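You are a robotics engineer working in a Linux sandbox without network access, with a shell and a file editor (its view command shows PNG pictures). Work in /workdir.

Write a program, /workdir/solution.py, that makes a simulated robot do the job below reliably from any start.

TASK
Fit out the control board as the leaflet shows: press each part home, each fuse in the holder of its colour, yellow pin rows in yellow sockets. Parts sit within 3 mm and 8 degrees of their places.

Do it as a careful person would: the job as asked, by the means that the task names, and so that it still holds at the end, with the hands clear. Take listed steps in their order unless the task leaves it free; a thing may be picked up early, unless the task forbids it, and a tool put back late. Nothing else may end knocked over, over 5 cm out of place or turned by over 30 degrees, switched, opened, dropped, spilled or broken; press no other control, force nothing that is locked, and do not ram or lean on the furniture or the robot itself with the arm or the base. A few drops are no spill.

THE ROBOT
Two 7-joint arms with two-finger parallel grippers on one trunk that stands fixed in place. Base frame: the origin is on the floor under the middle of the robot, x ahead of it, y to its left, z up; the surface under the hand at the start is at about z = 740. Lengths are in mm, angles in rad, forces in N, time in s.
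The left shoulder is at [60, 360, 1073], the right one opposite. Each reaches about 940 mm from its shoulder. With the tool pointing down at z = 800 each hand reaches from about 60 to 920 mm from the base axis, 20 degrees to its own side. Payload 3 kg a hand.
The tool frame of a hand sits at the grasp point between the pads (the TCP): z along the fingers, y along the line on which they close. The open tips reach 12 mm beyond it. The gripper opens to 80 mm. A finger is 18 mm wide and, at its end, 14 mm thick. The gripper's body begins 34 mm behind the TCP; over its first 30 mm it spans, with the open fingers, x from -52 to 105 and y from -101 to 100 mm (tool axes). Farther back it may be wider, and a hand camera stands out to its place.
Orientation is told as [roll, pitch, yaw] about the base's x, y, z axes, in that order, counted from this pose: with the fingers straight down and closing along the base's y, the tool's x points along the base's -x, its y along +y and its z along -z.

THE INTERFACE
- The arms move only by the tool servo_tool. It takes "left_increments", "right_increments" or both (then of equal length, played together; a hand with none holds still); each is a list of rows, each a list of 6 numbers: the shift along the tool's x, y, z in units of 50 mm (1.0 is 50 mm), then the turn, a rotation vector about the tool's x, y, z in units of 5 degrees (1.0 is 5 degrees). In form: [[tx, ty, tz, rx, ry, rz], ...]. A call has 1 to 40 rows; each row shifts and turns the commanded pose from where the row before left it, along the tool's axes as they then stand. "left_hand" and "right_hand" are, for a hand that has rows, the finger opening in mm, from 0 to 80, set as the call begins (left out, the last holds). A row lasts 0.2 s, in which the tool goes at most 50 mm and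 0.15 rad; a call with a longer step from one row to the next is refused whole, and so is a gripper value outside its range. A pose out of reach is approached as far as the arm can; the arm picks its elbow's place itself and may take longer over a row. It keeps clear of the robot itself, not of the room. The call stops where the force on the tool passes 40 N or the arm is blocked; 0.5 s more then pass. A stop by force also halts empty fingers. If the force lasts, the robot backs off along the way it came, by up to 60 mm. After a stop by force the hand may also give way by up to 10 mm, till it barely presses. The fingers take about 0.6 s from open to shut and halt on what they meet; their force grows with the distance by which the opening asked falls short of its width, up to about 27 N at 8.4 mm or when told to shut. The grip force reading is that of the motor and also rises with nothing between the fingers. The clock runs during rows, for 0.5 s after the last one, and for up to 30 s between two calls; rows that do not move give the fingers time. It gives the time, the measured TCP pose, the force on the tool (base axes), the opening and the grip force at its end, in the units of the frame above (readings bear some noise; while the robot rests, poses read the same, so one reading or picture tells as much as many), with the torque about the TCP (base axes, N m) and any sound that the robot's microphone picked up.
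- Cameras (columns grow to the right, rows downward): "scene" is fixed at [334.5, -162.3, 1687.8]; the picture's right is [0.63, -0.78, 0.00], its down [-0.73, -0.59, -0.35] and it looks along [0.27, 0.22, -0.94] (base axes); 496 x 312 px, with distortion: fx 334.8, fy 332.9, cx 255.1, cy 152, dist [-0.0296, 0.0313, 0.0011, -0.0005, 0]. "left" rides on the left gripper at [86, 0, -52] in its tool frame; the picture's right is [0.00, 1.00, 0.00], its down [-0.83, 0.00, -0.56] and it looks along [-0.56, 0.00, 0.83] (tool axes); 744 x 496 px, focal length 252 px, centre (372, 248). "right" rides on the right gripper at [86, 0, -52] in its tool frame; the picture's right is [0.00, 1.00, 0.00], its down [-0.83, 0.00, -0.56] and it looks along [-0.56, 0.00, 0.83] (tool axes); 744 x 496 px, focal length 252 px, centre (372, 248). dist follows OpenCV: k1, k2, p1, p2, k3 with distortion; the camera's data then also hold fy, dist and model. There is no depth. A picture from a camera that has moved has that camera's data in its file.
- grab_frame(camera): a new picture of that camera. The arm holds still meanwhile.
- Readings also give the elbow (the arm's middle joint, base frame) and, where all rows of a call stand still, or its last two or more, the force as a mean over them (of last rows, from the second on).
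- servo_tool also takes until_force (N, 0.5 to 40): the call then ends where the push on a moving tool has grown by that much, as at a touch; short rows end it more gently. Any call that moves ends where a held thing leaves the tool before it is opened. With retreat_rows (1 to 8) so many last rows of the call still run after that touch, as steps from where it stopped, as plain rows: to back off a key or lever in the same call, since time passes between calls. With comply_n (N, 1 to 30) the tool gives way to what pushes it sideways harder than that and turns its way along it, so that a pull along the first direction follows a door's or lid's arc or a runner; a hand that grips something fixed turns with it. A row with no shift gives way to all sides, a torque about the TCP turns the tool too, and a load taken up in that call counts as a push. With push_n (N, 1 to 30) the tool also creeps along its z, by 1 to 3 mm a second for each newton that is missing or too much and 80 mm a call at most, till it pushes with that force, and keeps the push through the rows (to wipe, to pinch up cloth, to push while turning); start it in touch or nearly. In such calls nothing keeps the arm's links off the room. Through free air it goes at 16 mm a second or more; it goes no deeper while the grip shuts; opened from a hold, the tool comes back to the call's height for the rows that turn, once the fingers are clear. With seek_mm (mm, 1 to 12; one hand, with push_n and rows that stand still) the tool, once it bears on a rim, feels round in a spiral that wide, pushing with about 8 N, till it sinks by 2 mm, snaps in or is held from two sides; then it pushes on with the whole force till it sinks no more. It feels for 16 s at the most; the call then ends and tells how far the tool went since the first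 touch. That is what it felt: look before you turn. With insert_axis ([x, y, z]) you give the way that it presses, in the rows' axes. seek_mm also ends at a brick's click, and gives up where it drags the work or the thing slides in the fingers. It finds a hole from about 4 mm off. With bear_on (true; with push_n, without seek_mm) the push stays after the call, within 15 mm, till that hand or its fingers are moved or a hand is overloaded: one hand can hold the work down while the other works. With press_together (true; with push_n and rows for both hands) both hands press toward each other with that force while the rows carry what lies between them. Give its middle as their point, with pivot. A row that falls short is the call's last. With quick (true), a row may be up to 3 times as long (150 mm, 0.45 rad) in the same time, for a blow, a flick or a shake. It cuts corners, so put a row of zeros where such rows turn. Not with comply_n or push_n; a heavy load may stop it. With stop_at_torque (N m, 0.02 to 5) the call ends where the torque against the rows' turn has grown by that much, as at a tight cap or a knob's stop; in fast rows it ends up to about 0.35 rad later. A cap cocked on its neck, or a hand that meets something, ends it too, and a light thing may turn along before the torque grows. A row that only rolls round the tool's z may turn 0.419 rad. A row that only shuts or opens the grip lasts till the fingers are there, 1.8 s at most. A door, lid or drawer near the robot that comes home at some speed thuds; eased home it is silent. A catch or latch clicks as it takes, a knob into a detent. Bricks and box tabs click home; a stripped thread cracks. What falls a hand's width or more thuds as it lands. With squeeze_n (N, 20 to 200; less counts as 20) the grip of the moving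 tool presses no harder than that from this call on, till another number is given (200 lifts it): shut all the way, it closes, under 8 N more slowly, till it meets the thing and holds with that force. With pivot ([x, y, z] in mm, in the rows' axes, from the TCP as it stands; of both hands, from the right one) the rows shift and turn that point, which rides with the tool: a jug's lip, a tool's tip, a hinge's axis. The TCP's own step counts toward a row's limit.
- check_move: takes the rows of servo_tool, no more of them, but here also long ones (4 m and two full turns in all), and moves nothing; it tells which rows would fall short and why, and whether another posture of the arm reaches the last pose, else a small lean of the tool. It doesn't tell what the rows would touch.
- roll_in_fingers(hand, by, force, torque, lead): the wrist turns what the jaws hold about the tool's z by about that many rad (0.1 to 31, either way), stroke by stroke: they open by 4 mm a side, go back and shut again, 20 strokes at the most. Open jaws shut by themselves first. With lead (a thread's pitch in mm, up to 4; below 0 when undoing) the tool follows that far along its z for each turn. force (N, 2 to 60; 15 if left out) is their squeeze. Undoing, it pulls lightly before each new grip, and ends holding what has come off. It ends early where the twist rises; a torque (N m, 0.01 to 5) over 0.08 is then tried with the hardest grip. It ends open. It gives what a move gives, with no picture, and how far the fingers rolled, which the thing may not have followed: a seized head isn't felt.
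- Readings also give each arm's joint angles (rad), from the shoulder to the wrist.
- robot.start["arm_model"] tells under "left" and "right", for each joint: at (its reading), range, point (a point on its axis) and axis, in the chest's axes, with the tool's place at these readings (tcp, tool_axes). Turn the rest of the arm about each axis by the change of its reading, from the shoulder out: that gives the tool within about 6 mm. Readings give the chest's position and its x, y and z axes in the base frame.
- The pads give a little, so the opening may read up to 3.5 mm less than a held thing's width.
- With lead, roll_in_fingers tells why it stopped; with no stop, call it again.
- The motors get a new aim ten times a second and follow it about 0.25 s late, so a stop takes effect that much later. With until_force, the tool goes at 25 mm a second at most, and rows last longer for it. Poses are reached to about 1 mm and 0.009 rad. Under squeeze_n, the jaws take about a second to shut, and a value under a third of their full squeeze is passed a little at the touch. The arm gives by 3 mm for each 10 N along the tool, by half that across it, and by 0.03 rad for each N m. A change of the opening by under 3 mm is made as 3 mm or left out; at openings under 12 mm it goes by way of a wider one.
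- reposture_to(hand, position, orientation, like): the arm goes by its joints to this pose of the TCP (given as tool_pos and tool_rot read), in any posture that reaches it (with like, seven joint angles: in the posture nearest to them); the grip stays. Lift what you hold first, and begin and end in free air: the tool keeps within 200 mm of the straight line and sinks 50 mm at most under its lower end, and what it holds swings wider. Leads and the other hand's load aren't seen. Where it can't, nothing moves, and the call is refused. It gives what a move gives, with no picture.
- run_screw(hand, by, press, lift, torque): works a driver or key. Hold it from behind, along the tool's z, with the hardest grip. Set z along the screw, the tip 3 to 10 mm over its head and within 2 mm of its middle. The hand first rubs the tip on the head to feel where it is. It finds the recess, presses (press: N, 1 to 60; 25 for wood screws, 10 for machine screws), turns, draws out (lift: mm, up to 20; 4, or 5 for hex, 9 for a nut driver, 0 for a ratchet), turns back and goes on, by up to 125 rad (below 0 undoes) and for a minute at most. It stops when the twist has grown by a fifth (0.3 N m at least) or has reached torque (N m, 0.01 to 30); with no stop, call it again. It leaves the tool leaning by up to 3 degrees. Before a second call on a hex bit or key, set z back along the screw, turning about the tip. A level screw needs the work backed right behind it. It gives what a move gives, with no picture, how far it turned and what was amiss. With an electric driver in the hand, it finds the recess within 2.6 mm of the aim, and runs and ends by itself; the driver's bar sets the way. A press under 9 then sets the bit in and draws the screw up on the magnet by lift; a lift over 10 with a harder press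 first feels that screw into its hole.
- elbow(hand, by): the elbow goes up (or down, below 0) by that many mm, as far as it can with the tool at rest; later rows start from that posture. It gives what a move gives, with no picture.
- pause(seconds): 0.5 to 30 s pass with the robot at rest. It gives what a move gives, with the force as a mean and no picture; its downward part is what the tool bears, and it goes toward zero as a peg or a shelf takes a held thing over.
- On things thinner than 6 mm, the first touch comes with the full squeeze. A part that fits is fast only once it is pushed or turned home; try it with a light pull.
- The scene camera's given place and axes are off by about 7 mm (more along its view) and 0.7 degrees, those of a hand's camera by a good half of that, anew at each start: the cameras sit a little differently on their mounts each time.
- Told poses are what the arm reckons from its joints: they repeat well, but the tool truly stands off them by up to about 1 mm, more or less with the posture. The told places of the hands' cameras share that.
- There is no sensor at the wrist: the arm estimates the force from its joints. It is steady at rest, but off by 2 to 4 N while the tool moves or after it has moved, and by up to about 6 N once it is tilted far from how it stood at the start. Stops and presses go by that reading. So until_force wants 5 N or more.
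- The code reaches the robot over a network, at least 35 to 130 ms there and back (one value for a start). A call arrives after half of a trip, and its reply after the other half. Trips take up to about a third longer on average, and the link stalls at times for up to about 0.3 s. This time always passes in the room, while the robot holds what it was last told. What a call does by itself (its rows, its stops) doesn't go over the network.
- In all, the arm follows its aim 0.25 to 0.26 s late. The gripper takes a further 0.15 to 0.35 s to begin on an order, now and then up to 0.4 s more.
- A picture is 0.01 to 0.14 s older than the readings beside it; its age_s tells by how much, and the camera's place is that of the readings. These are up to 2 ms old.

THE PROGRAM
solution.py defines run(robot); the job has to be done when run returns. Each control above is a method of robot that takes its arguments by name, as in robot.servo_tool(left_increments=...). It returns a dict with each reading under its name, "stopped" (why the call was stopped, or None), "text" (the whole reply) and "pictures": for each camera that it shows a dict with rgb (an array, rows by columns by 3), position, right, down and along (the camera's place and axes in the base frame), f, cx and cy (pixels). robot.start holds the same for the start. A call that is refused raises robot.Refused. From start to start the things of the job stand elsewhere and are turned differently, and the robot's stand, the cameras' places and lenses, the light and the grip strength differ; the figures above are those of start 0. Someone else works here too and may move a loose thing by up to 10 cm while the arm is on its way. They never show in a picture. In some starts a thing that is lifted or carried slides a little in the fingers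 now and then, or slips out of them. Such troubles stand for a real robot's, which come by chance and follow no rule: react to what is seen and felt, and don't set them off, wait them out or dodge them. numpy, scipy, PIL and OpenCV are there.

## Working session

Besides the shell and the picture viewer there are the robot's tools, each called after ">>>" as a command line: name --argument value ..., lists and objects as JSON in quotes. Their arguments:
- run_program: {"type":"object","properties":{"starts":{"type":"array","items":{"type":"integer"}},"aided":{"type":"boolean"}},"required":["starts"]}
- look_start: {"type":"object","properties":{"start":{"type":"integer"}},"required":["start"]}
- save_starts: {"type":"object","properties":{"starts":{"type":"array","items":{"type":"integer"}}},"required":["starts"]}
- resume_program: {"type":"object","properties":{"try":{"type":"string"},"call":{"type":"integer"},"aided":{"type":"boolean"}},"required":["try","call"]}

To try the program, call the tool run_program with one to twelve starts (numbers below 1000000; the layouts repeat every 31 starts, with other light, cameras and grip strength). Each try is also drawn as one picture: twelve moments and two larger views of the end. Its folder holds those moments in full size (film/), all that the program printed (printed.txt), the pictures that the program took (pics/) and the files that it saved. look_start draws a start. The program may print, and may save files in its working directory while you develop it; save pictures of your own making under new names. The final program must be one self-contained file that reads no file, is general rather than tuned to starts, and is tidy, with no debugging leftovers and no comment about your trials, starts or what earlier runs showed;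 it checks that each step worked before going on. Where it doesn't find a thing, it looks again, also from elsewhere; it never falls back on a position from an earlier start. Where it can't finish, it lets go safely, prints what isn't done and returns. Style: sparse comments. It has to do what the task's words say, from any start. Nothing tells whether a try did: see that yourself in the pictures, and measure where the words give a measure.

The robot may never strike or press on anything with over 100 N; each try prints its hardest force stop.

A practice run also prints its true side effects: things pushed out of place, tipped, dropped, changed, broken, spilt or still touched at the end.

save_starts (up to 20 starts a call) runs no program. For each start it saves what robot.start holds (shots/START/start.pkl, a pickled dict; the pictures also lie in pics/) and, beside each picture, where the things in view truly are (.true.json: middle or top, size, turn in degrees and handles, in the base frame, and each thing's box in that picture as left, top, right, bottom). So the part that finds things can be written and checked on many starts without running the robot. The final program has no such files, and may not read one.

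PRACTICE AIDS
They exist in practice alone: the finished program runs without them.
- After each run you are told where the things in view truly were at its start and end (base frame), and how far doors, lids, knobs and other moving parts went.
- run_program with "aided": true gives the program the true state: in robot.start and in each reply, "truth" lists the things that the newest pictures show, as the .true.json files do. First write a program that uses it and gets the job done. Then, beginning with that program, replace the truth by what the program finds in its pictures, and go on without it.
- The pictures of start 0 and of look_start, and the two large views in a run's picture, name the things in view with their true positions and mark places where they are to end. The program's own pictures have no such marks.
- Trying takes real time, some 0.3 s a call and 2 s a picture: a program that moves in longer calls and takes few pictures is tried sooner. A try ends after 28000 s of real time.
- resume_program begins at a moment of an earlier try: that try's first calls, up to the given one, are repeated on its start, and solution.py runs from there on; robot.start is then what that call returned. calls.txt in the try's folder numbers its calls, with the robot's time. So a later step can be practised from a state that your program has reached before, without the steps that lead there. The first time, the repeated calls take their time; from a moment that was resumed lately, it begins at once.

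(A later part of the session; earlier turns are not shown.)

```bash
cd /workdir; cat src/45_hands.py src/50_cell.py src/60_bench.py
```

```text
TOUCH = 6.0
GIVE = 0.3  # mm for each N along the tool


def camera_pose(picture):
    axes = np.transpose([picture["right"], picture["down"], picture["along"]])
    return frame(Rotation.from_matrix(axes).as_matrix(), picture["position"])


class Hand:
    """One arm with its gripper and its camera."""

    def __init__(self, robot, name, readings):
        self.robot, self.name, self.readings = robot, name, readings
        chest = frame(np.transpose(readings["chest axes"]), readings["chest position"])
        self.chain = Chain(readings["arm_model"][name], chest)
        self.side = side = 1 if name == "left" else -1
        arms = (-0.4, 0.8, 1, 1.8, 0, 1), (-0.4, 0.8, 1, 1.8, -1.5, 1.4), (0.3, 0.3, 0, 2.1, 0, 1), (
            0.6, 0.8, -1, 1.8, -1.5, 1.4)
        self.seeds = np.array([(*np.multiply(arm, (side, 1) * 3), roll) for arm in arms for roll in (-2.7, -0.8, 1.1)])
        self.aim, self.held, self.span, self.snapped = self.pose, None, 0, False
        self.mount = inv(self.pose) @ camera_pose(robot.start["pictures"][name])
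        self.blur, self.gain, self.showings = 0.8, np.ones(3), []

    @property
    def pose(self):
        turned = Rotation.from_euler("xyz", self.readings[self.name + "_tool_rot"]).as_matrix()
        return frame(turned, self.readings[self.name + "_tool_pos"]) @ DOWN

    @property
    def joints(self):
        return np.array(self.readings[self.name + "_joint angles"])

    @property
    def width(self):
        return self.readings[self.name + "_gripper_width"]

    @property
    def force(self):
        return np.array(self.readings[self.name + "_contact_force"])

    @property
    def gripping(self):
        return self.width > 1.2 and self.readings[self.name + "_grasp_force"] > 1.5

    def call(self, control, **arguments):
        try:
            reply = getattr(self.robot, control)(**arguments)
        except self.robot.Refused as refusal:
            raise NoWay(f"the {self.name} arm refused: {refusal}")
        self.readings.update(reply)
        self.snapped |= any("snap" in line for line in reply["text"].splitlines() if line.startswith("heard"))
        for hand in (self, self.other):
            if hand.held and not hand.gripping:
                part, hand.held, self.aim = hand.held, None, self.pose
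                raise Lost(part.kind, apply(hand.pose, part.middle), fell=True)
        return reply["stopped"]

    def play(self, rows, opening=None, **options):
        if opening is not None:
            options[self.name + "_hand"] = float(opening)
        return self.call("servo_tool", **{self.name + "_increments": np.array(rows, float).tolist()}, **options)

    def slide(self, target, stride=35, **options):
        """Moves the tool straight to a pose; tells why it stopped short, if it did."""
        lag = log(inv(self.pose) @ self.aim) * 0.65
        start = self.pose @ exp(np.r_[np.clip(lag[:3], -0.008, 0.008), np.clip(lag[3:], -1, 1)])
        way = log(inv(start) @ target)
        n = int(min(max(norm(way[3:]) / stride, norm(way[:3]) / 0.12) + 1, 40))
        rows = [np.r_[way[3:] @ exp(way * k / n)[:3, :3] / 50, np.degrees(way[:3]) / 5] / n for k in range(n)]
        stopped = self.play(rows, **options)
        done = (inv(start) @ self.pose)[:3, 3] @ way[3:] / max(way[3:] @ way[3:], 1e-6)
        self.aim = start @ exp(way * done) if stopped else target
        return stopped

    def touch(self, target, early):
        """Moves gently to a pose or a touch; tells by how many mm it fell short. A stop earlier than that is tried again."""
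        way = unit((target - self.pose)[:3, 3])
        for force in (TOUCH, TOUCH + 3):
            self.slide(target, until_force=force)
            short = (target - self.pose)[:3, 3] @ way
            if short < early:
                break
        return short

    def push(self, force):
        """Presses down, leaning in so that the arm's give does not drag the work."""
        inward = unit((self.chain.points[0] - self.pose[:3, 3]) * (1, 1, 0))
        way = unit(0.2 * inward - (0, 0, 1)) @ self.pose[:3, :3]
        self.play([np.zeros(6)] * 6, push_n=min(force, 30), insert_axis=way.tolist(), comply_n=3)
        if force > 30:
            self.play([np.r_[way * (force - 30) * GIVE / 100, 0, 0, 0]] * 2)
        self.aim = self.pose

    def move(self, target, **options):
        stopped = self.slide(target, **options)
        if stopped:
            raise Trouble(f"the {self.name} hand was stopped: {stopped}")

    def release(self, play):
        self.held = None
        self.grip(min(self.span + 2 * play, 80))

    def swing(self, target, posture):
        """Moves the tool to a pose by the joints."""
        roll, pitch, yaw = Rotation.from_matrix((target @ DOWN @ turn(y=1e-3))[:3, :3]).as_euler("xyz")
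        stopped = self.call("reposture_to", hand=self.name, position=target[:3, 3].tolist(),
                            orientation=[roll, pitch, yaw], like=posture.tolist())
        self.aim = self.pose
        return stopped

    def grip(self, opening, gently=False):
        self.play([np.zeros(6)], opening, squeeze_n=20 if gently else 200)

    def body(self, tool, opening=None):
        boxes = PALM + finger_boxes(self.width if opening is None else opening)
        return (boxes + self.held.kind.boxes.at(self.held.pose) if self.held else boxes).at(tool)

    def look(self, picture=None, settled=False):
        if picture is None:
            if not settled:
                self.call("pause", seconds=0.5)
            picture = self.robot.grab_frame(camera=self.name)["pictures"][self.name]
        tool = self.pose
        image = (picture["rgb"] * self.gain).astype(np.float32)
        view = View(image, tool @ self.mount, picture["f"], (picture["cx"], picture["cy"]), self.blur)
        view.tool, view.width = tool, self.width
        view.things = [(shape, tool @ lead) for shape, lead in fingers(self.width)]
        return view

    def facing(self, point, distance, yaw, lean):
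        """The tool pose from which the camera looks at a point; lean 0 is straight down."""
        camera = turn(z=yaw) @ turn(y=-lean) @ frame(np.array([[0, 1, 0], [1, 0, 0], [0, 0, -1]]))
        return shift(*point) @ camera @ shift(z=-distance) @ inv(self.mount)


# ---------------------------------------------------------------- getting about

TABLE, TABLE_EDGE = 740.0, 280.0
SWING_ROOM = 14.0
LUMP = Boxes.spanning((-16, 16, -16, 16, -6, 20))


class Cell:
    """The two hands and all that they have to keep clear of."""

    def __init__(self, robot):
        readings = dict(robot.start)
        self.hands = left, right = [Hand(robot, name, readings) for name in HANDS]
        left.other, right.other = right, left
        self.fixed = Boxes.spanning((200, 1400, -900, 900, 600, TABLE + 170), (790, 1400, -900, 900, 600, TABLE + 290))
        self.board, self.loose, self.unknown = None, [], []

    def scenery(self, without=None):
        return Boxes.joined([self.fixed] + [part.kind.boxes.at(part.pose) for part in self.loose if part is not without]
                            + [LUMP.at(shift(*at)) for at in self.unknown])

    def surroundings(self, hand, without=None):
        other = hand.other
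        return self.scenery(without) + other.body(other.pose) + other.chain.links(other.joints)[0]

    @staticmethod
    def room(hand, q, obstacles):
        return (hand.body(hand.chain.forward(q)[0]) + hand.chain.links(q)).gap(obstacles)

    @staticmethod
    def postures(hand, targets, obstacles, near=None):
        """The best posture for each target, and its cost; that is infinite where there is none."""
        near = hand.joints if near is None else near
        seeds = np.r_[[near], hand.seeds]
        q, found = hand.chain.solve(np.repeat(targets, len(seeds), 0), np.tile(seeds, (len(targets), 1)))
        cost = np.where(found, hand.chain.strain(q) + 0.25 * abs(q - near).max(1) + 0.1 * norm(q - near, axis=1), np.inf)
        if found.any():
            room = hand.chain.links(q[found]).gap(obstacles)
            cost[found] += np.where(room > 8, (30 - room) / 10, np.inf)
        best = cost.reshape(len(targets), -1).argmin(1) + np.arange(len(targets)) * len(seeds)
        return q[best], cost[best]

    def passable(self, hand, a, b, obstacles):
        share = np.linspace(0, 1, int(abs(b - a) @ (45, 45, 35, 35, 16, 16, 8)) + 3)[:, None]
        q = a + (b - a) * share
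        path, room = hand.chain.forward(q)[0][:, :3, 3], self.room(hand, q, obstacles)
        stray = norm(path - path[0] - (path[-1] - path[0]) * share, axis=1).max()
        sag = min(path[0, 2], path[-1, 2]) - path[:, 2].min()
        tight = np.minimum(room[0] + 0.1 * norm(path - path[0], axis=1), room[-1] + 0.1 * norm(path - path[-1], axis=1))
        return stray < (90 if hand.held else 160) and sag < 40 and (room > np.minimum(tight - 1.5, SWING_ROOM)).all()

    def peril(self, at):
        """How bad it would be if a part slipped out at some points: it may bounce off the table or land on the board."""
        high = np.maximum(at[..., 2] - TABLE, 0)
        beside = (abs(apply(inv(self.board), at)[..., :2]) - (80, 55)).max(-1)
        return (120 * np.exp(np.minimum(TABLE_EDGE - at[..., 0], 0) / (15 + 0.4 * high)) + high / 60
                + 8 * np.exp(-np.maximum(beside, 0) / (10 + 0.2 * high)))

    def waypoints(self, hand, goal, obstacles):
        shares = np.linspace(0, 1, 5 if hand.held else 4)[:, None]
        line = hand.joints + (goal - hand.joints) * shares
        tools = hand.chain.forward(line)[0]
        straight = tools[0, :3, 3] + (tools[-1, :3, 3] - tools[0, :3, 3]) * shares
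        targets = [tools @ shift(z=-70)] + [shift(x, y * hand.side, z) @ tools for x, y, z in (
            (0, 0, 50), (-30, 0, 120), (-110, 0, 70), (0, 120, 40), (-100, 160, 140))]
        spots = [straight + (-20, 0, 60), (470, 230 * hand.side, TABLE + 240)]
        if hand.held:
            spots += [straight, straight + (0, 0, 30)]
            spots += [(self.board[0, 3] - 130, y * hand.side, TABLE + z) for y in (40, 170) for z in (90, 140)]
        targets += [[placed(tool, at) for tool, at in zip(tools, np.broadcast_to(spot, straight.shape))] for spot in spots]
        q, found = hand.chain.solve(np.concatenate(targets), np.tile(line, (len(targets), 1)))
        q = np.r_[q[found], line[1:-1]]
        return q[self.room(hand, q, obstacles) > SWING_ROOM]

    def leg_costs(self, hand, nodes):
        costs = 0.8 + 1.3 * abs(nodes[:, None] - nodes).max(2)
        if hand.held:
            share = np.linspace(0.1, 0.9, 4)[:, None]
            q = nodes[:, None, None] * (1 - share) + nodes[:, None] * share
            at = hand.chain.forward(q.reshape(-1, 7))[0][:, :3, 3].reshape(*q.shape[:3], 3)
            costs = (costs + norm(np.diff(at, axis=2), axis=3).sum(2) / 100) * (1 + self.peril(at).mean(2))
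        return costs

    @staticmethod
    def follow(hand, target, posture):
        """Goes along one leg, with a part in short and so gentle stages; tells whether the arm accepted it."""
        way = posture - hand.joints
        path = hand.chain.forward(posture - way * np.linspace(0, 1, 9)[:, None])[0][:, :3, 3]
        stages = int(norm(np.diff(path, axis=0), axis=1).sum() / 130) + 1 if hand.held else 1
        for left in range(stages)[::-1]:
            q = posture - way * left / stages
            try:
                stopped = hand.swing(hand.chain.forward(q)[0][0] if left else target, q)
            except NoWay:
                return False
            if stopped:
                raise Trouble(f"the {hand.name} hand was stopped: {stopped}")
        return True

    def travel(self, hand, target, posture=None):
        """Takes a hand through free air to a pose."""
        obstacles = self.surroundings(hand)
        if posture is None:
            (posture,), (cost,) = self.postures(hand, target[None], obstacles)
            if cost == np.inf:
                raise NoWay(f"the {hand.name} hand cannot reach {target[:3, 3].round()}")
        if hand.body(target).gap(obstacles) < 1:
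            raise NoWay(f"the {hand.name} hand has no room at {target[:3, 3].round()}")
        nodes = np.r_[[posture, hand.joints], self.waypoints(hand, posture, obstacles)]
        costs, sound, here = self.leg_costs(hand, nodes), set(), 1
        while here:
            before = shortest_path(costs, indices=0, return_predecessors=True)[1]
            if before[here] < 0:
                raise NoWay(f"the {hand.name} hand finds no way to {target[:3, 3].round()}")
            a, b = here, before[here]
            while a and ((a, b) in sound or self.passable(hand, nodes[a], nodes[b], obstacles)):
                sound.add((a, b))
                a, b = b, before[b]
            if not a:
                a, b = here, before[here]
                if self.follow(hand, hand.chain.forward(nodes[b])[0][0] if b else target, nodes[b]):
                    here = b
                else:
                    nodes[here], sound = hand.joints, set()
            costs[a, b] = costs[b, a] = 0

    def choose(self, hand, targets, costs=0.0, room=SWING_ROOM):
        """Goes to the best of some poses that is free; tells which, or None."""
        targets, obstacles = np.array(targets), self.surroundings(hand)
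        costs = np.where(hand.body(targets).gap(obstacles) > room, costs, np.inf)
        free = np.argsort(costs, kind="stable")[:min(np.isfinite(costs).sum(), 60)]
        if len(free):
            q, effort = self.postures(hand, targets[free], obstacles)
            total = effort + costs[free]
            for k in np.argsort(total)[:min(np.isfinite(total).sum(), 3)]:
                try:
                    self.travel(hand, targets[free[k]], q[k])
                    return free[k]
                except NoWay:
                    pass

    def above(self, hand, targets, costs):
        """The same, but stays as high above it as leaves the hand room."""
        for height in (35, 50, 70):
            n = self.choose(hand, shift(z=height) @ targets, costs)
            if n is not None:
                return n

    def park(self, hand):
        spots = np.array([(420, 340, 230), (380, 440, 260), (330, 300, 330)]) * (1, hand.side, 1) + (0, 0, TABLE)
        if norm(spots - hand.pose[:3, 3], axis=1).min() > 30:
            for spot in spots:
                poses = [shift(*spot) @ turn(z=yaw) @ DOWN for yaw in range(-120, 121, 30)]
                if self.choose(hand, poses, abs(np.arange(-4, 5)) * 0.1) is not None:
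                    return
            raise NoWay(f"the {hand.name} hand cannot get out of the way")

    def clear_away(self, hand, at):
        """Parks a hand if it might be in the way of work at a spot."""
        if (hand.pose[1, 3] - at[1]) * hand.side < 330 or hand.pose[2, 3] < TABLE + 100:
            self.park(hand)


# ---------------------------------------------------------------- getting to know the bench

FLOORS = Boxes.spanning((-900, 900, -420, 700, -200, TABLE_TOP), (-270, 270, -110, 110, -200, KIT_TOP),
                        (-88, 88, -63, 63, -200, 0))
FIXTURES = Boxes.joined(
    [FLOORS, Boxes.spanning(*((x * 78, x * 97, y * 49, y * 73, KIT_TOP, 1.5) for x in (-1, 1) for y in (-1, 1)))]
    + [Boxes.around(shape).at(lead) for shape, lead in NESTS + MARKS[:len(SEATS)]])
UNCHARTED = Boxes.spanning(*((side * 410, side * 700, -200, 200, TABLE_TOP, TABLE_TOP + 110) for side in (-1, 1)))
LEAFLET_LEAN = 35
ASIDE = 0, -50, 50


def leaflet_boxes(foot, half=215):
    """The room of a leaflet that leans back from a foot line along x."""
    return Boxes.spanning((-half, half, 0, 120, -20, 330)).at(foot @ turn(x=-LEAFLET_LEAN))


def white_balance(view, board):
    """The gains that make the table in front of the kit board grey."""
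    table = view.sample(lattice(board @ shift(z=TABLE_TOP), np.arange(-330, 330, 5), np.arange(-260, -140, 5))) + 1
    tint = np.nanmedian((table / table.mean(2, keepdims=True)).reshape(-1, 3), 0)
    return 1 / np.clip(np.nan_to_num(tint, nan=1), 0.8, 1.25)


class Bench(Cell):
    """Finds the board, sets the cameras right and learns what stands around."""

    def __init__(self, robot):
        super().__init__(robot)
        self.seated, self.foot, self.clutter = {}, None, None
        self.tried, self.inspected, self.empty, self.surveys, self.unsure = [], [], [], 0, set()

    def set_board(self, board, doubt=0.0):
        self.board = board
        leaflet = leaflet_boxes(board @ shift(0, 130, TABLE_TOP), 330) if self.foot is None else leaflet_boxes(self.foot)
        clutter = [UNCHARTED.at(board)] + (self.clutter or [])
        seated = [part.kind.boxes.at(self.seat(k)) for k, part in self.seated.items()]
        self.fixed = Boxes.joined([FIXTURES.at(board).grown(doubt), leaflet] + clutter + seated)

    def seat(self, k):
        return self.board @ MARKS[k][1]

    def things(self, without=None):
        known = [(shape, self.board @ lead) for shape, lead in [(TRAY, np.eye(4))] + NESTS + MARKS]
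        known += [(part.kind.shape, self.seat(k)) for k, part in self.seated.items()]
        return known + [(part.kind.shape, part.pose) for part in self.loose if part is not without]

    def glance(self, hand, point, distance, yaw, lean):
        """Looks at a point from about there; None if the hand cannot get near such a pose."""
        changes = np.array(list(product((0, 15, 35, 70), (0, -25, 25, -55, 55), (0, -10, 12, 26, 40))))
        poses = [hand.facing(point, distance + d, yaw + y, lean + tip) for d, y, tip in changes]
        if self.choose(hand, poses, abs(changes) @ (0.04, 0.04, 0.06)) is not None:
            return hand.look()

    def locate_board(self, views):
        for attempt, hand in enumerate(self.hands * 3):
            board, score = find_board(views, (640, 0), 280, 3)
            if score > 0.35:
                return self.set_board(board, 15)
            self.park(hand.other)
            view = self.glance(hand, (620, hand.side * 60 * attempt, TABLE), 380, 0, 25)
            views = [view] if view else views
        raise Trouble("the board is not to be seen")

    def calibrate(self, hand):
        """Sets a hand's camera by its fingers and by the board; gives the board's pose as this arm finds it."""
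        hand.grip(46)
        views = [self.glance(hand, apply(self.board, (-150 * hand.side, -250, TABLE_TOP)), 210, 0, 5) or hand.look()]
        hand.grip(14)
        views.append(hand.look())
        hand.gain = hand.gain * white_balance(views[0], self.board)
        starts = [shift(a / 2, b, a * 0.87) for a, b in product((-5, 0, 5), (-4, 0, 4))]
        hand.mount = inv(sight_fingers(hand, views, starts)) @ hand.mount
        hand.grip(0)
        sightings, board, side = [], self.board, hand.side
        for distance, yaw, lean in ((190, 0, 10), (150, -55 * side, 28), (140, 0, 34), (145, 0, 5), (150, 60, 26),
                                    (150, 110, 22), (170, 30, 18), (170, -30, 18), (210, 0, 25)):
            view = self.glance(hand, board[:3, 3], distance, yaw, lean) if len(sightings) < 6 else None
            if view is None:
                continue
            seen, information, sharp = fit_board(view, board) if sightings else (board, None, 0)
            if sharp < 0.15:
                seen, information, sharp = fit_board(view, find_board([view], board[:3, 3], 50, 2)[0])
            if sharp > 0.15:
                if len(sightings) == 1:
                    hand.blur = min((0.35, 0.5, 0.7, 0.9, 1.2, 1.5), key=lambda blur: misfit_at(view, seen, blur))
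                sightings.append((view.tool, inv(view.pose) @ seen, whitener(information, 0.1, 0.3)))
                board = seen if len(sightings) == 1 else board
                self.set_board(board, 3)
        if len(sightings) < 3:
            raise Trouble(f"the {hand.name} camera does not make out the board")
        hand.mount, board = hand_eye(hand, sightings, board)
        return board

    def prepare(self):
        self.locate_board([hand.look() for hand in self.hands])
        boards = []
        for hand in self.hands:
            self.park(hand.other)
            boards.append(self.calibrate(hand))
        self.set_board(level(between(*boards, 0.5)))

    def sweep(self, hand, count):
        """Views of the half of the bench on this hand's side; later sweeps reach farther and look from other sides."""
        self.park(hand.other)
        hand.grip(0)
        spots = [(40, -90, -20, 8), (160, -90, 20, 8), (280, -80, -10, 8), (280, 100, 25, 22), (170, 110, -25, 22),
                 (50, 120, 20, 22)]
        if count:
            front = TABLE_EDGE + 110 - self.board[0, 3]
            spots = [(290, front, 0, 8), (90, front, 0, 8)] + spots + [(30, 0, 0, 5)]
        views = [self.glance(hand, apply(self.board, (-x * hand.side, y, KIT_TOP)), 185,
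                             -(yaw + ASIDE[count % 3]) * hand.side, lean) for x, y, yaw, lean in spots]
        return [view for view in views if view]
```

```bash
cd /workdir; cat src/62_grasps.py src/70_finder.py
```

```text
# ---------------------------------------------------------------- ways to hold a part

class Grasps:
    """Tool poses in a part's frame, each with the width held, the fingers' play on opening, and a cost."""

    def __init__(self, pose, width, cost, play=2.0):
        self.pose, self.width = pose, width
        self.cost, self.play = cost + 0 * width, play + 0 * width

    @staticmethod
    def of(hand):
        """The grasp in which a hand has its part."""
        return Grasps(inv(hand.held.pose)[None], np.array([hand.span]), 0)

    def __getitem__(self, index):
        return Grasps(self.pose[index], self.width[index], self.cost[index], self.play[index])

    def __len__(self):
        return len(self.width)

    def __add__(self, other):
        return Grasps(*(np.concatenate([getattr(self, key), getattr(other, key)]) for key in ("pose", "width", "cost", "play")))

    def dearer(self, cost):
        """The same grasps at an added cost, without those that it rules out."""
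        return Grasps(self.pose, self.width, self.cost + cost, self.play)[np.isfinite(self.cost + cost)]

    def moved(self, before, after=np.eye(4)):
        return Grasps(before @ self.pose @ after, self.width, self.cost, self.play)

    def fingers(self, play=None):
        return finger_boxes(self.width, self.width + 2 * (self.play if play is None else play), swept=True).at(self.pose)

    def bearings(self):
        """Numbers the different orientations; gives the cheapest grasp of each and every grasp's number."""
        order = np.argsort(self.cost)
        keys = np.round(self.pose[order, :3, :3].reshape(-1, 9) * 50 + 0.123).astype(int)
        _, first, number = np.unique(keys, axis=0, return_index=True, return_inverse=True)
        return order[first], number.ravel()[np.argsort(order)]


def face_grasps(shape, axis, cell=0.6):
    """The grasps that close on a part's body along its x (0) or y (1), from all round that axis."""
    u, z = (grid.ravel() for grid in np.meshgrid(np.arange(-21 + cell / 2, 21, cell), np.arange(-12 + cell / 2, 24, cell)))
    low, high = shape.low[:, :, None], shape.high[:, :, None]
    inside = (low[:, 1 - axis] < u) & (u < high[:, 1 - axis]) & (low[:, 2] < z) & (z < high[:, 2])
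    far, near = np.where(inside, high[:, axis], -99).max(0), np.where(inside, low[:, axis], 99).min(0)
    points = np.c_[u * axis, u * (1 - axis), z][far > near]
    far, near = far[far > near], near[far > near]
    side, depth = (grid.reshape(-1, 1) for grid in np.meshgrid(np.arange(-14, 15, 2), np.arange(-22, 9, 1.0)))
    found = None
    for angle in range(0, 360, 15):
        tool = shift(*shape.centre) @ turn(z=90 * (1 - axis)) @ turn(y=angle)
        across, _, along = apply(inv(tool), points).T
        across, along = abs(across - side), along - depth
        lane = (across < PAD_HALF + 1) & (along < PAD_TIP + 1)
        outer, inner = np.where(lane, far, -99).max(1, keepdims=True), np.where(lane, near, 99).min(1, keepdims=True)
        touch = (across < PAD_HALF - 0.5) & (along > PAD_ROOT) & (along < PAD_TIP - 0.5)
        touch = (touch & (far > outer - 0.7) & (near < inner + 0.7) & (points[:, 2] > 0)).astype(float)
        count = touch.sum(1) + 1e-6
        middle = touch @ points / count[:, None]
        spread = np.sqrt(np.maximum(touch @ (points ** 2).sum(1) / count - (middle ** 2).sum(1), 1e-6))
        lopsided = abs(middle[:, 1 - axis])
        overlap = np.maximum((touch * (PAD_TIP - along)).max(1), 0.5)
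        cost = 6 / spread + 25 / (count * cell ** 2) + 4 / overlap + 0.12 * lopsided + 0.002 * (side ** 2)[:, 0]
        poses = np.tile(tool, (len(side), 1, 1))
        poses[:, :3, 3] += side * tool[:3, 0] + depth * tool[:3, 2] + (outer + inner) / 2 * np.eye(3)[axis]
        some = Grasps(poses, (outer - inner)[:, 0], cost)[cost < 9]
        found = found + some if found else some
    return found


def rough_grasps(kind, pose):
    """Grasps from above at any turn, in the base frame; they only serve to carry a part."""
    boxes = kind.boxes.at(pose)
    cube = np.array(list(product(np.linspace(-1, 1, 9), repeat=3)))
    points = np.concatenate([apply(middle, cube * size[:3]) for middle, size in zip(boxes.poses, boxes.sizes)])
    side, depth = (grid.reshape(-1, 1) for grid in np.meshgrid(np.arange(-9, 10, 3), np.arange(-18, 3, 1.0)))
    found = kind.grasps[:0]
    for yaw, lean in product(range(0, 180, 15), (0, -15, 15, -30, 30)):
        tool = shift(*apply(pose, kind.weight)) @ turn(z=yaw) @ DOWN @ turn(y=lean)
        x, y, z = apply(inv(tool), points).T
        inside = np.minimum(PAD_HALF - abs(x - side), PAD_TIP - z + depth)
        ends, spots = [], []
        for sign in (1, -1):
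            ends.append(np.where(inside > -1, sign * y, -99).max(1, keepdims=True))
            touch = (inside > 1.2) & (z - depth > PAD_ROOT) & (sign * y > ends[-1] - 1.5)
            spots.append(touch @ np.c_[x, z] / np.where(touch.any(1), touch.sum(1), np.nan)[:, None])
        width = (ends[0] + ends[1])[:, 0]
        cost = 2 + 10 * norm(spots[0] - spots[1], axis=1) / width + 0.12 * norm(spots[0] + spots[1], axis=1)
        cost += 0.1 * abs(side[:, 0]) + 0.15 * np.maximum(-6 - depth[:, 0], 0)
        poses = np.tile(tool, (len(side), 1, 1))
        poses[:, :3, 3] += np.c_[side, (ends[0] - ends[1]) / 2, depth] @ tool[:3, :3].T
        found += Grasps(poses, width, cost)[(width > 3) & (cost < 14)]
    return found.dearer(7 * kind.pricks(found.moved(inv(pose))))


def with_room(grasps, obstacles, both_ways=True):
    """Those of some grasps, given in the base frame, that leave the hand room; the fingers get the play that suits."""
    grasps = grasps[grasps.pose[:, 2, 2] < -0.6]
    gap = grasps.fingers(1.5).gap(obstacles, 3)
    grasps = grasps.dearer(np.where(gap > 0.1, 0.8 / np.maximum(gap, 0.6), np.inf))
    plays, raised = np.array([1.5, 2.5, 3.5, 5.0]), grasps.moved(shift(z=3))
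    slack = np.array([np.minimum(raised.fingers(play).gap(obstacles, 5) * 1.3 + 0.3, play) for play in plays])
    grasps.play = plays[slack.argmax(0)]
    grasps = grasps.dearer(3 / np.maximum(slack.max(0), 0.1) + 2.5 * (1 + grasps.pose[:, 2, 2]))
    if both_ways:
        grasps += grasps.moved(np.eye(4), turn(z=180))
    gap = np.minimum(*(PALM.at(grasps.pose @ shift(z=-back)).gap(obstacles, 20) for back in (0, STANDOFF)))
    return grasps.dearer(np.where(gap > 5, 6 / np.maximum(gap, 5), np.inf))


def couples(giving, taking, count=6):
    """The best pairs of grasps by which two hands can hold a part at once, as indices and costs."""
    i, j = np.nonzero(giving.pose[:, :3, 2] @ taking.pose[:, :3, 2].T < 0.06)
    (ones, one), (others, other) = giving.bearings(), taking.bearings()
    sort = one[i] * len(others) + other[j]
    sorts, index = np.unique(sort, return_inverse=True)
    a, b = giving[ones[sorts // len(others)]], taking[others[sorts % len(others)]]
    roomy = (PALM.at(a.pose @ shift(z=-8)).gap(PALM.at(b.pose @ shift(z=-8)), 8) > -2)[index]
    i, j, sort = i[roomy], j[roomy], sort[roomy]
    cost, found = giving.cost[i] + taking.cost[j], {}
    order = np.argsort(cost)[np.unique(np.geomspace(2000, len(cost) + 2000, 20000).astype(int)[1:-1]) - 2000] if len(i) else i
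    for batch in np.array_split(order, len(order) // 1000 + 1) if len(order) else ():
        if len(found) >= count and sorted(pair[0] for pair in found.values())[count - 1] < cost[batch[0]] + 1.5:
            break
        a, b = giving[i[batch]], taking[j[batch]]
        near = a.fingers(2).gap(b.fingers(3), 4)
        batch, a, b, near = batch[near > 0.7], a[near > 0.7], b[near > 0.7], near[near > 0.7]
        far = np.minimum(PALM.at(a.pose).gap(PALM.at(b.pose) + b.fingers(3), 15), PALM.at(b.pose).gap(a.fingers(2), 15))
        for k, total in zip(batch[far > 4], (cost[batch] + 5 / near + 16 / np.maximum(far, 4))[far > 4]):
            found[sort[k]] = min(found.get(sort[k], (np.inf,)), (total, i[k], j[k]))
    return sorted(found.values())[:count]


class Finder(Bench):
    """Finds the loose parts and how they lie."""

    def missing(self):
        """The kinds of which not all parts are accounted for."""
        known = [part.kind.name for part in self.loose + list(self.seated.values()) + [h.held for h in self.hands] if part]
        wanted = [name for name, _, _ in SEATS]
        return [kind for name, kind in KINDS.items() if known.count(name) < wanted.count(name)]

    def chart(self, views):
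        """Plans of what is not yet explained; notes the leaflet and large things on the way."""
        signs, plan = evidence(views, self.board, self.things())
        foot = find_leaflet(signs["any"]) if self.foot is None else inv(self.board) @ self.foot
        paper = np.zeros(plan.shape[:2], bool)
        if foot is not None:
            self.foot, across = self.board @ foot, apply(inv(foot), plan)
            paper = (across[..., 1] > -8) & (abs(across[..., 0]) < 215 + across[..., 1])
        heaps, spans = find_heaps(signs["any"] * ~paper)
        if self.clutter is None:
            self.clutter = [Boxes.spanning(span).at(self.board) for span in spans]
        self.set_board(self.board)
        return {hue: layer * ~(paper | heaps) for hue, layer in signs.items()}, plan

    def on_floor(self, at):
        return np.r_[at[:2], self.board[2, 3] + floor_under(apply(inv(self.board), at)) + 6]

    def on_board(self, at):
        return (abs(apply(inv(self.board), at)[:2]) < (92, 67)).all()

    def close_views(self, at):
        """Two near views of a spot, from sides that change with each visit."""
        views, aside = [], ASIDE[sum(norm(at - spot) < 15 for spot in self.inspected) % 3]
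        self.inspected.append(at)
        for hand in sorted(self.hands, key=lambda hand: hand.side * (self.board[1, 3] - at[1])):
            self.clear_away(hand.other, at)
            if hand.width < 70 and not hand.held:
                hand.grip(80)
            views += filter(None, [self.glance(hand, at, 105, yaw + aside, 26) for yaw in (-45, 45)])
            if len(views) > 1:
                break
        return views

    def oddness(self, kind, poses):
        boxes = kind.boxes.at(poses)
        return np.maximum(-boxes.gap(FLOORS.at(self.board)), boxes.gap(self.scenery()))

    def identify(self, kinds, views, at):
        """The part of one of these kinds that best fits some views of a spot, and how plainly it shows."""
        known, parts = self.things(), []
        things = known + kit_piece(self.board, at)
        ways = list(product((known, []), (0, 8, 16))) if self.on_board(at) else [(known, 0)]
        for kind in kinds:
            priors = [prior for hidden, perch in ways for prior in shortlist(kind, views, hidden, self.board, at, perch)]
            parts.append(recognise(kind, priors, views, things, self.oddness))
        part = right_way_round(likeliest(parts, views[:3], things), views[:3], things, self.oddness)
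        part = refine(part, views[:3], things, held_still(part.kind, part.pose, 1, 0.7))
        belief = np.interp(likeness(part, views[:2]), (0.15, 0.35), (0, 1)) * (self.oddness(part.kind, part.pose) < 5)
        return settled(part, self.board), sum(plainness(part, views[:2], things)) * belief

    def inspect(self, kinds, at, views):
        """Looks closely at a spot, twice if in doubt, and notes the part there, if any; adds to the views."""
        part, score = None, 0
        for _ in range(2):
            close = self.close_views(at)
            best = best_views(close, at) + best_views(views, at)
            views += close
            if best:
                part, score = max((part, score), self.identify(kinds, best, at), key=lambda found: found[1])
            if not 0.15 < score < 0.6:
                break
        found = part and score > (0.55 if part.kind.hue == "any" else 0.28)
        trace("inspect", at.round(), part and part.kind.name, score, part and part.lead, views=part and best[:2],
              things=part and [(part.kind.shape, part.pose)])
        if found:
            self.loose.append(part)
            self.unknown = [place for place in self.unknown if norm((place - part.middle)[:2]) > 22]
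        return found

    def search(self, views):
        """Looks closely at whatever the views hint at, coloured things first, till all parts are found."""
        for hues, least in ((list(HUES), 0.1), (list(HUES), 0.06), (["any"], 0.25), (["any"], 0.13)):
            if not self.missing():
                break
            signs, plan = self.chart(views)
            self.unknown = [apply(self.board, spot) for spot in peaks(signs["any"], plan, 0.45)]
            spots = [(hue, apply(self.board, thickest(signs[hue], plan, spot, 17)[0]))
                     for hue in hues for spot in peaks(signs[hue], plan, least, 22 if hue == "any" else 13)]
            for hue, at in sorted(spots, key=lambda spot: spot[1][1] * (len(hues) > 1)):
                kinds = [kind for kind in self.missing() if hue in (kind.hue, "any")]
                near = [part.middle for part in self.loose if hue in (part.kind.hue, "any")]
                near += [place for sort, place in self.empty if sort == hue]
                if kinds and all(norm((at - place)[:2]) > 12 for place in near):
                    kinds += [part.kind for part in self.loose if part.kind.hue == hue]
                    if not self.inspect(list(dict.fromkeys(kinds)), at, views):
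                        self.empty.append((hue, at))
        self.unknown = []

    def survey(self):
        """Looks over the whole bench; what may have been mistaken for a missing part is looked at afresh."""
        missing = self.missing()
        self.loose = [part for part in self.loose if all(kind is part.kind or kind.hue != part.kind.hue for kind in missing)]
        self.empty, self.surveys = [], self.surveys + 1
        self.search([view for hand in self.hands[::-1] for view in self.sweep(hand, self.surveys - 1)])

    def look_for(self, kind, at, fell=False):
        """Finds a part again: where it should be, then round there, then all over the bench."""
        at, views = self.on_floor(at), []
        if not fell and self.inspect([kind], at, views):
            return
        hand = self.hands[int(at[1] < self.board[1, 3])]
        self.clear_away(hand.other, at)
        hand.grip(0)
        self.search(views + [view for view in (self.glance(hand, at, 210, yaw, 12) for yaw in (-40, 40)) if view])
        if kind in self.missing():
            self.survey()
```

```bash
cd /workdir; cat src/65_parts.py
```

```text
# ---------------------------------------------------------------- finding the parts

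PLAN_X, PLAN_Y = np.arange(-440, 440, 1.5), np.arange(-430, 240, 1.5)


def floor_under(points):
    """Height of the table, the kit board or the control board under points, in the board's frame."""
    x, y = abs(points[..., 0]), abs(points[..., 1])
    return np.select([(x < 88) & (y < 63), (x < 270) & (y < 110)], [0, KIT_TOP], TABLE_TOP)


HUES = {"red": (-25, 12), "green": (95, 165), "blue": (205, 243), "purple": (243, 300)}
TELLTALES = {"driver": "blue", "blue fuse": "blue", "red fuse": "red", "display": "red", "radio": "purple",
             "plug": "green", "relay": "any"}


def hues_of(image, on_board=False):
    """Masks by hue; on the green board only a green that is lighter than its surroundings counts."""
    hue, saturation, light = np.moveaxis(cv2.cvtColor(image, cv2.COLOR_RGB2HSV), 2, 0)
    strong = (saturation > 0.27) & (saturation * light > 12)
    masks = {name: strong & ((hue - low) % 360 < high - low) for name, (low, high) in HUES.items()}
    if np.any(on_board):
        masks["green"] &= ~on_board | (light > 8 + 1.4 * cv2.medianBlur(np.clip(light, 0, 255).astype(np.uint8), 61))
    return masks


def telltales(view, board, known):
    """Maps of a picture, by hue, and for anything off-colour or sharp-edged; known things are left out."""
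    def over(z, x, y, middle=0):
        return (abs(view.ground(board @ shift(0, middle, z))) < (x, y)).all(2)

    image, tray = blurred(view.image, 0.9), over(0, 98, 74) | over(KIT_TOP, 98, 74)
    wood = over(KIT_TOP, 267, 107)
    lines = (over(KIT_TOP, 273, 113) | over(TABLE_TOP, 273, 113)) & ~wood | over(KIT_TOP, 34, 8, -95)
    plain = ~(view.covered(known, 4) | lines | tray)
    light = np.log(image + 25)
    edges = np.hypot(cv2.Sobel(light, -1, 1, 0), cv2.Sobel(light, -1, 0, 1)).max(2)
    edges = cv2.morphologyEx(np.clip(edges * 2 - 0.7, 0, 1) * plain, cv2.MORPH_CLOSE, np.ones((7, 7)))
    colour = np.clip(strangeness(image, np.where(plain, wood, 0.5)) / (5 + 0.08 * image.mean(2)) - 0.5, 0, 1)
    layers = hues_of(image, tray)
    foreign = over(0, 79, 54) & (layers["green"] | (image[..., 1] < 1.1 * image[..., ::2].max(2)))
    foreign = cv2.morphologyEx(foreign.astype(np.float32), cv2.MORPH_OPEN, np.ones((6, 6)))
    layers["any"] = np.where(tray, foreign, np.maximum(edges * 0.7, colour))
    blank = np.where(view.covered(view.things, 5), np.nan, ~view.covered(known[1 + len(NESTS):], 4))
    return {name: (layer * blank).astype(np.float32) for name, layer in layers.items()}


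def evidence(views, board, known):
    """The telltale maps of many views merged into plans of the bench, and the plans' grid."""
    plan = lattice(np.eye(4), PLAN_X, PLAN_Y)
    plan[..., 2] = floor_under(plan) + 6
    points, totals, weights = apply(board, plan), dict.fromkeys([*HUES, "any"], 0), 0.1
    for view in views:
        flat = {name: view.sample(points, layer) for name, layer in telltales(view, board, known).items()}
        weight = (200 / norm(points - view.pose[:3, 3], axis=2)) ** 5 * np.isfinite(flat["any"])
        totals, weights = {name: totals[name] + np.nan_to_num(flat[name]) * weight for name in flat}, weights + weight
    on_table = points[..., 0] > TABLE_EDGE + 10
    return {name: (total / weights * on_table).astype(np.float32) for name, total in totals.items()}, plan


def thickest(signs, plan, start, radius):
    """Climbs from a spot to the middle of the evidence round it; gives that and the area of evidence there."""
    for _ in range(8):
        weight = signs * (norm(plan[..., :2] - start[:2], axis=2) < radius)
        start = (np.tensordot(weight, plan, 2) + 1e-3 * start) / (weight.sum() + 1e-3)
    return start, weight.sum() * (plan[0, 1, 0] - plan[0, 0, 0]) ** 2


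class Kind:
    """A sort of part, with the ways in which it can lie on a flat top."""

    def __init__(self, name):
        self.name, self.shape = name, Shape(PARTS[name])
        self.boxes = Boxes.around(self.shape)
        self.twins = [np.eye(4), turn(z=180)] if "fuse" in name else [np.eye(4)]
        low, high = self.shape.low, self.shape.high
        self.weight = np.average((low + high) / 2, 0, (high - low).prod(1))
        self.pins, self.top = -low[:, 2].min(), high[:, 2].max()
        self.hue, self.outline = TELLTALES[name], Shape(merged(PARTS[name]))
        self.hue_weight = 100 * (name in ("driver", "radio", "relay"))
        planes, downs = ConvexHull(self.shape.verts).equations, []
        for plane in planes:
            down = plane[:3]
            foot = self.weight - down * (down @ self.weight + plane[3])
            fresh = all(apply(twin, down) @ other < 0.995 for other in downs for twin in self.twins)
            if fresh and (planes @ np.r_[foot, 1]).max() < 0.3:
                downs.append(down)
        self.rests = [align(down, (0, 0, -1)) for down in downs]
        middle = shift(*self.shape.centre) if name == "plug" else shift(z=self.top / 2)
        tips = {"relay": (0, 90, 180, 270), "plug": (0, 180)}.get(name, (0, 180)[:len(self.twins)])
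        self.lookalikes = np.array([middle @ turn(y=tip) @ turn(z=yaw) @ inv(middle)
                                    for tip in tips for yaw in (0, 180)[:3 - len(self.twins)]])

    @cached_property
    def grasps(self):
        return face_grasps(self.shape, 0) + face_grasps(self.shape, 1)

    def pricks(self, grasps):
        """Which of some grasps would press on the points of the pins."""
        pins = Boxes(*(field[self.boxes.poses[:, 2, 3] < 0] for field in (self.boxes.poses, self.boxes.sizes)))
        close = finger_boxes(grasps.width - 5).at(grasps.pose).gap(pins) < 1
        return close & (abs(grasps.pose[..., 2, 1]) > 0.2) & (self.name != "plug")

    def lying(self, turned, at, floor):
        pose = shift(*at) @ turned @ shift(*-self.shape.centre)
        return shift(z=floor - apply(pose, self.shape.verts)[:, 2].min()) @ pose

    def differ(self, a, b):
        centre = shift(*self.shape.centre)
        return min((apart(a @ twin @ centre, b @ centre) for twin in self.twins), key=lambda d: d[1])

    def alike(self, a, b, degrees=10):
        return norm(apply(a - b, self.shape.centre)) < degrees / 3 and any(
            ((a @ twin)[:3, :3] * b[:3, :3]).sum() > 1 + 2 * np.cos(np.radians(degrees)) for twin in self.twins)


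KINDS = {name: Kind(name) for name in PARTS}


class Part:
    """A part as last seen; its pose is in the base frame, or in the tool's while it is held.

    lead is the misfit by which this pose has beaten those that look like it."""

    def __init__(self, kind, pose, lead=0.0):
        self.kind, self.pose, self.lead = kind, pose, lead

    def at(self, pose):
        return Part(self.kind, pose, self.lead)

    @property
    def middle(self):
        return apply(self.pose, self.kind.shape.centre)


def settled(part, board):
    """The part laid exactly on the table or the kit board, if it was seen to lie about so."""
    kind, up = part.kind, part.pose[2, :3]
    floor = board[2, 3] + floor_under(apply(inv(board) @ part.pose, kind.weight))
    rest = max(((rest @ twin)[2, :3] for rest in kind.rests for twin in kind.twins), key=lambda rest: rest @ up)
    pose = kind.lying(frame(part.pose[:3, :3]) @ align(rest, up), part.middle, floor)
    mm, degrees = kind.differ(pose, part.pose)
    flat = mm < 2.5 and degrees < 8 and kind.boxes.at(pose).gap(FLOORS.at(board)) > -1
    return part.at(pose) if flat else part


def held_still(kind, pose, degrees, mm):
    """A prior on a pose, its spreads given in the base's axes about the part's middle."""
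    link = carry(shift(*kind.shape.centre) @ frame(pose[:3, :3].T))
    return pose, link.T @ stiffness(degrees, mm) @ link


def part_patches(kind, views, things, points, step, border=2):
    patches = [Patch(view, kind.shape, points, border, step, 3 if step == 1 else 2, things + view.things, plain=1,
                     strict=0.3 if step == 1 else 1) for view in views]
    return [patch for patch in patches if not patch.empty]


def bare_misfit(patches):
    return max(sum(patch.compare(None, False)[0] for patch in patches), 1)


def recognise(kind, priors, views, things, oddness):
    """Fits guesses at a part's pose to views of a spot, ever finer; gives the best.

    oddness tells for a kind and its poses by how many mm these float or sink into the bench."""
    best, middle = [(prior[0], prior) for prior in priors], shift(*kind.shape.centre)
    ways = np.r_[np.eye(3), -np.eye(3)]
    tips = [middle @ turn(*12 * way) @ inv(middle) for way in ways] + [np.eye(4)]
    for step, count, slack, keep, jogs in ((2, 2, 0.7, 4, []), (2, 3, 0.7, 4, tips),
                                           (1, 3, 0.4, 1, [shift(*1.2 * way) for way in ways])):
        best += [(best[0][0] @ jog, held_still(kind, best[0][0] @ jog, 15, 4)) for jog in jogs]
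        window = np.concatenate([apply(pose, kind.outline.verts) for pose, _ in best])
        patches = part_patches(kind, views[:count], things, window, step, 5)
        poses, costs, _ = zip(*(fit(patches, pose, prior, slack, 10) for pose, prior in best))
        odd = np.maximum(oddness(kind, np.array(poses)) - 2 * slack - 0.5, 0)
        kept = []
        for k in np.argsort(np.divide(costs, bare_misfit(patches)) + 0.03 * odd):
            if len(kept) < keep and not any(kind.alike(poses[k], other) for other, _ in kept):
                kept.append((poses[k], best[k][1]))
        best = kept
    return Part(kind, best[0][0])


def likeliest(parts, views, things):
    """Of parts of different kinds, the one that best explains the same window of some views; in a tie the larger."""
    def misfit(part):
        patches = part_patches(part.kind, views, things, window, 1, 5)
        return fit(patches, part.pose, held_still(part.kind, part.pose, 1, 0.7), 0.4, 4)[1] / part.kind.shape.radius ** 0.5

    window = np.concatenate([apply(part.pose, part.kind.outline.verts) for part in parts])
    return min(parts, key=misfit)


def refine(part, views, things, prior, slack=0.4):
    """The part as some views show it, starting from the pose of the prior."""
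    pose = prior[0]
    for step in (2, 1):
        patches = part_patches(part.kind, views, things, apply(pose, part.kind.shape.verts), step, 4 + 4 * step)
        pose = fit(patches, pose, prior, slack)[0]
    return part.at(pose)


def right_way_round(part, views, things, oddness):
    """The part, or the same with its pins elsewhere or its rows swapped, whichever the views favour."""
    kind, odd = part.kind, oddness(part.kind, part.pose @ part.kind.lookalikes)
    likes = kind.lookalikes[odd < odd[0] + 3]
    costs = np.r_[-part.lead / 2, np.zeros(len(likes) - 1)]
    for patch in part_patches(kind, views, things, np.concatenate([apply(part.pose @ like, kind.outline.verts) for like in likes]), 1, 6):
        tries = []
        for _ in range(2):
            like = likes[1 + np.argmin(tries[0][1:]) if tries and len(likes) > 1 else 0]
            body = fit([patch], part.pose @ like, held_still(kind, part.pose @ like, 2, 0.8), 0, 8)[0] @ inv(like)
            tries.append([patch.colour_misfit(body @ like, kind.hue_weight) for like in likes])
        costs += np.min(tries, 0)
    best = costs.argmin()
    return Part(kind, part.pose @ likes[best], np.delete(costs, best).min(initial=costs[best] + 1000) - costs[best])


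def plainness(part, views, things):
    """How well views bear out a part: its sharpness, and the share of the misfit that it takes away."""
    patches = part_patches(part.kind, views, things, apply(part.pose, part.kind.shape.verts), 1, 8)
    pose = fit(patches, part.pose, held_still(part.kind, part.pose, 0.5, 0.3), 0, 4)[0]
    return sharpness(patches, pose), 1 - sum(patch.compare(pose, False)[0] for patch in patches) / bare_misfit(patches)


def likeness(part, views):
    """How much of the contrast between a part's paints some views show where it is drawn; 1 if all."""
    shape, pairs = part.kind.shape, [np.zeros((2, 1))]
    paints = np.r_[np.zeros((1, 4)), np.c_[COLOURS[shape.tints // 6], np.ones(len(shape.tints))]].astype(np.float32)
    for patch in part_patches(part.kind, views, [], apply(part.pose, shape.verts), 1):
        drawn = paints[patch.draw(shape, patch.to_camera @ part.pose)[0]]
        drawn = blurred(cv2.resize(drawn, (patch.w, patch.h), interpolation=cv2.INTER_AREA), patch.blur)
        pair = np.log(np.array([drawn[..., :3], patch.image])[:, drawn[..., 3] > 0.9].reshape(2, -1) + 30)
        pairs.append(pair - pair.sum(1, keepdims=True) / max(pair.shape[1], 1))
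    drawn, seen = np.concatenate(pairs, 1)
    return drawn @ seen / (drawn @ drawn + 1)


def all_turns(count):
    """Orientations spread evenly."""
    k = np.arange(count) + 0.5
    near, far = np.sqrt(k / count), np.sqrt(1 - k / count)
    a, b = 2 * np.pi * k / np.sqrt(2), 2 * np.pi * k / 1.533751168755204
    turns = Rotation.from_quat(np.c_[near * np.sin(a), near * np.cos(a), far * np.sin(b), far * np.cos(b)])
    return np.array([frame(rot) for rot in turns.as_matrix()])


def grain(dx, dy):
    """Edges as two channels that do not tell light-to-dark from dark-to-light; strong ones count alike."""
    return np.stack([dx * dx - dy * dy, 2 * dx * dy], -1) / (dx * dx + dy * dy + 1)[..., None]


def flat_signs(view, kind, grid, floor, things):
    """For a view laid flat: how well each spot suits a part's own hue, brass and greys, and its edges."""
    image = blurred(view.image, 0.9)
    image[view.covered(things, 1)] = np.nan
    flat = view.sample(grid, image)
    seen = cv2.erode(np.isfinite(flat[..., 0]).astype(np.float32), np.ones((3, 3)))
    flat = np.nan_to_num(flat) + 1
    hues, warmth = hues_of(flat, floor == 0), (flat @ WARM) / (flat @ GREY + 25) / (WOOD @ WARM)
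    coloured, wooden = np.any(list(hues.values()), 0), floor == KIT_TOP
    light = np.log(flat + 20) * 2.2
    edges = grain(cv2.Sobel(light, -1, 1, 0), cv2.Sobel(light, -1, 0, 1)).mean(2)
    own = 1.6 * hues.get(kind.hue, coloured) - 0.6
    brass = (1 - wooden) * (np.clip(warmth * 2 - 0.6, 0, 1) - 0.3) - 0.5 * coloured
    greys = wooden * (np.clip(1.6 - warmth * 2, 0, 1) - 0.6) - 0.7 * coloured
    return (np.dstack([own, brass, greys, 3 * blurred(edges, 1)]) * seen[..., None]).astype(np.float32)


def flat_models(kind, poses, eye, at, half):
    """What flat_signs would like to see of a part at each of many poses, 1 mm to the pixel."""
    shape, size = kind.outline, 2 * half + 1
    sheets = np.zeros((len(poses), size, size), np.uint8)
    rays = poses[:, None, :3, 3] + shape.verts @ poses[:, :3, :3].transpose(0, 2, 1) - eye
    corners = (eye + rays * (at[2] - eye[2]) / rays[..., 2:] - at)[..., :2] + half
    tints, labels = np.unique(shape.tints, return_inverse=True)
    for sheet, uv, seen in zip(sheets, np.round(corners * 16).astype(np.int32), inv(poses)[:, :3] @ np.r_[eye, 1]):
        for k in shape.order(seen):
            cv2.fillConvexPoly(sheet, uv[shape.faces[k]], int(labels[k]) + 1, cv2.LINE_8, 4)
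    sheets = sheets.reshape(-1, size)
    paints = COLOURS[tints // 6].astype(np.float32)
    own = np.any(list(hues_of(paints[None]).values()), 0)[0]
    brass = ~own & (paints @ WARM > 30)
    sorts = np.r_[np.zeros((1, 3)), np.c_[own, brass, ~own & ~brass]].astype(np.float32)
    shades = blurred(np.r_[np.zeros((1, 4)), np.c_[sorts[1:, 0] + 1, paints.mean(1) / 100, np.cos(tints), np.sin(tints)]].astype(np.float32)[sheets], 0.6)
    edges = grain(*(cv2.Sobel(shades, -1, *order) for order in ((1, 0), (0, 1)))).mean(2)
    return np.dstack([sorts[sheets], edges]).reshape(len(poses), -1)


def shortlist(kind, views, things, board, at, perch, reach=14, keep=20):
    """The poses near a spot, lying flat, leaning or perched that high, that correlate best with two views, as priors."""
    spot, half = apply(inv(board), at), int(kind.shape.radius * 1.15) + 2
    floors = np.unique(floor_under(spot + np.array(list(product((-20, 20), (-20, 20), (0,)))))) + board[2, 3]
    floors = floors[-1:] + perch if perch else floors
    at = np.r_[at[:2], floors.mean() + 8]
    flat = [kind.lying(turn(z=yaw) @ rest, at, floor) for floor in floors if not perch
            for rest in kind.rests for yaw in range(0, 360, 10)]
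    leaning = [kind.lying(turned, at, floors[0] + 2) for turned in all_turns(1000)]
    poses, steps, score = np.array(flat + leaning), np.arange(-half - reach, half + reach + 1.0), 0
    grid = lattice(shift(*at), steps, steps)
    for view in views[:2]:
        eye = view.pose[:3, 3]
        under = apply(inv(board), eye + (grid - eye) * (board[2, 3] + KIT_TOP - eye[2]) / (at[2] - eye[2]))
        signs = flat_signs(view, kind, grid, floor_under(under), things + view.things)
        windows = sliding_window_view(signs, (2 * half + 1, 2 * half + 1, 5)).reshape((2 * reach + 1) ** 2, -1)
        match = np.concatenate([flat_models(kind, some, eye, at, half) @ windows.T for some in np.array_split(poses, 12)])
        match = match.reshape(len(poses), 2 * reach + 1, -1)
        match[len(flat):] = 0.97 * maximum_filter(match[len(flat):], (1, 3, 3))
        score = score + match
    score, guesses = score.reshape(len(poses), -1), []
    for k in np.argsort(-score.max(1))[:300]:
        pose = shift(*np.array(divmod(score[k].argmax(), 2 * reach + 1))[::-1] - reach) @ poses[k]
        lies, same = k < len(flat), [prior[0] for lay, prior in guesses if lay == (k < len(flat))]
        if len(same) < keep // 2 and not any(kind.alike(pose, other, 22) for other in same):
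            guesses.append((lies, held_still(kind, pose, *(((0.7, 0.7, 15), (4, 4, 0.25)) if lies else (15, 4)))))
    return [prior for _, prior in guesses]


def best_views(views, at):
    """The views that show a spot, the nearest first."""
    def shows(view):
        u, v = view.project(at).astype(int)
        return view.sees(at, 28) and not view.covered(view.things, 14)[v, u]

    return sorted(filter(shows, views), key=lambda view: norm(view.pose[:3, 3] - at))


def kit_piece(board, at):
    """The bit of the kit board near a spot."""
    x, y, _ = apply(inv(board), at)
    (x0, x1), (y0, y1) = np.clip((x - 65, x + 65), -270, 270), np.clip((y - 65, y + 65), -110, 110)
    if x0 == x1 or y0 == y1:
        return []
    return [(Shape([block((x0 + x1) / 2, (y0 + y1) / 2, x1 - x0, y1 - y0, TABLE_TOP, KIT_TOP - 0.3, "wood")]), board)]


def find_leaflet(signs):
    """The foot of the leaflet in the board's frame: the longest line in a plan of evidence that has clear table before it."""
    best, step = (0, None), PLAN_X[1] - PLAN_X[0]
    for yaw in np.arange(-20, 20.1, 0.5):
        along = lattice(turn(z=yaw), PLAN_X, np.arange(60, 260, step))
        cells = ((along[..., :2] - (PLAN_X[0], PLAN_Y[0])) / step).astype(np.float32)
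        turned = cv2.remap(signs, cells[..., 0], cells[..., 1], cv2.INTER_LINEAR)
        line = cv2.blur(turned[6:] - turned[:-6], (int(420 / step), 3), borderType=cv2.BORDER_CONSTANT)
        _, top, _, (u, v) = cv2.minMaxLoc(line)
        if top > best[0]:
            best = top, shift(*along[v + 6, u, :2], TABLE_TOP) @ turn(z=yaw) @ shift(y=2)
    return best[1] if best[0] > 0.3 else None


def find_heaps(signs):
    """Where the plan shows things much larger than a part, and the room to leave them, in the board's frame."""
    solid = cv2.morphologyEx((signs > 0.4).astype(np.uint8), cv2.MORPH_OPEN, np.ones((9, 9)))
    _, labels, stats, _ = cv2.connectedComponentsWithStats(solid)
    cut = (stats[:, 0] == 0) | (stats[:, 0] + stats[:, 2] == len(PLAN_X))
    large, spans = np.flatnonzero(stats[:, 4] > np.where(cut, 80, 1800))[1:], []
    for u, v, wide, deep, _ in stats[large]:
        x0, x1 = PLAN_X[u] - 250 * (u == 0), PLAN_X[u + wide - 1] + 250 * (u + wide == len(PLAN_X))
        y0, y1 = PLAN_Y[v], PLAN_Y[v + deep - 1]
        spans += [(x0 + 10, x1 - 10, y0, y1, TABLE_TOP, TABLE_TOP + 30)]
        spans += [(x0 + 60, x1 - 60, y0 - 20, y1 + 20, TABLE_TOP, TABLE_TOP + 140)] * int(x1 - x0 > 150)
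    return cv2.dilate(np.isin(labels, large).astype(np.uint8), np.ones((17, 17))) > 0, spans


def peaks(signs, plan, least, radius=13):
    """Spots where the evidence is thickest, the strongest first."""
    signs, spots = blurred(signs, 4), []
    while signs.max() > least and len(spots) < 12:
        v, u = np.unravel_index(signs.argmax(), signs.shape)
        spots.append(plan[v, u])
        cv2.circle(signs, (int(u), int(v)), radius, 0, -1)
    return spots
```

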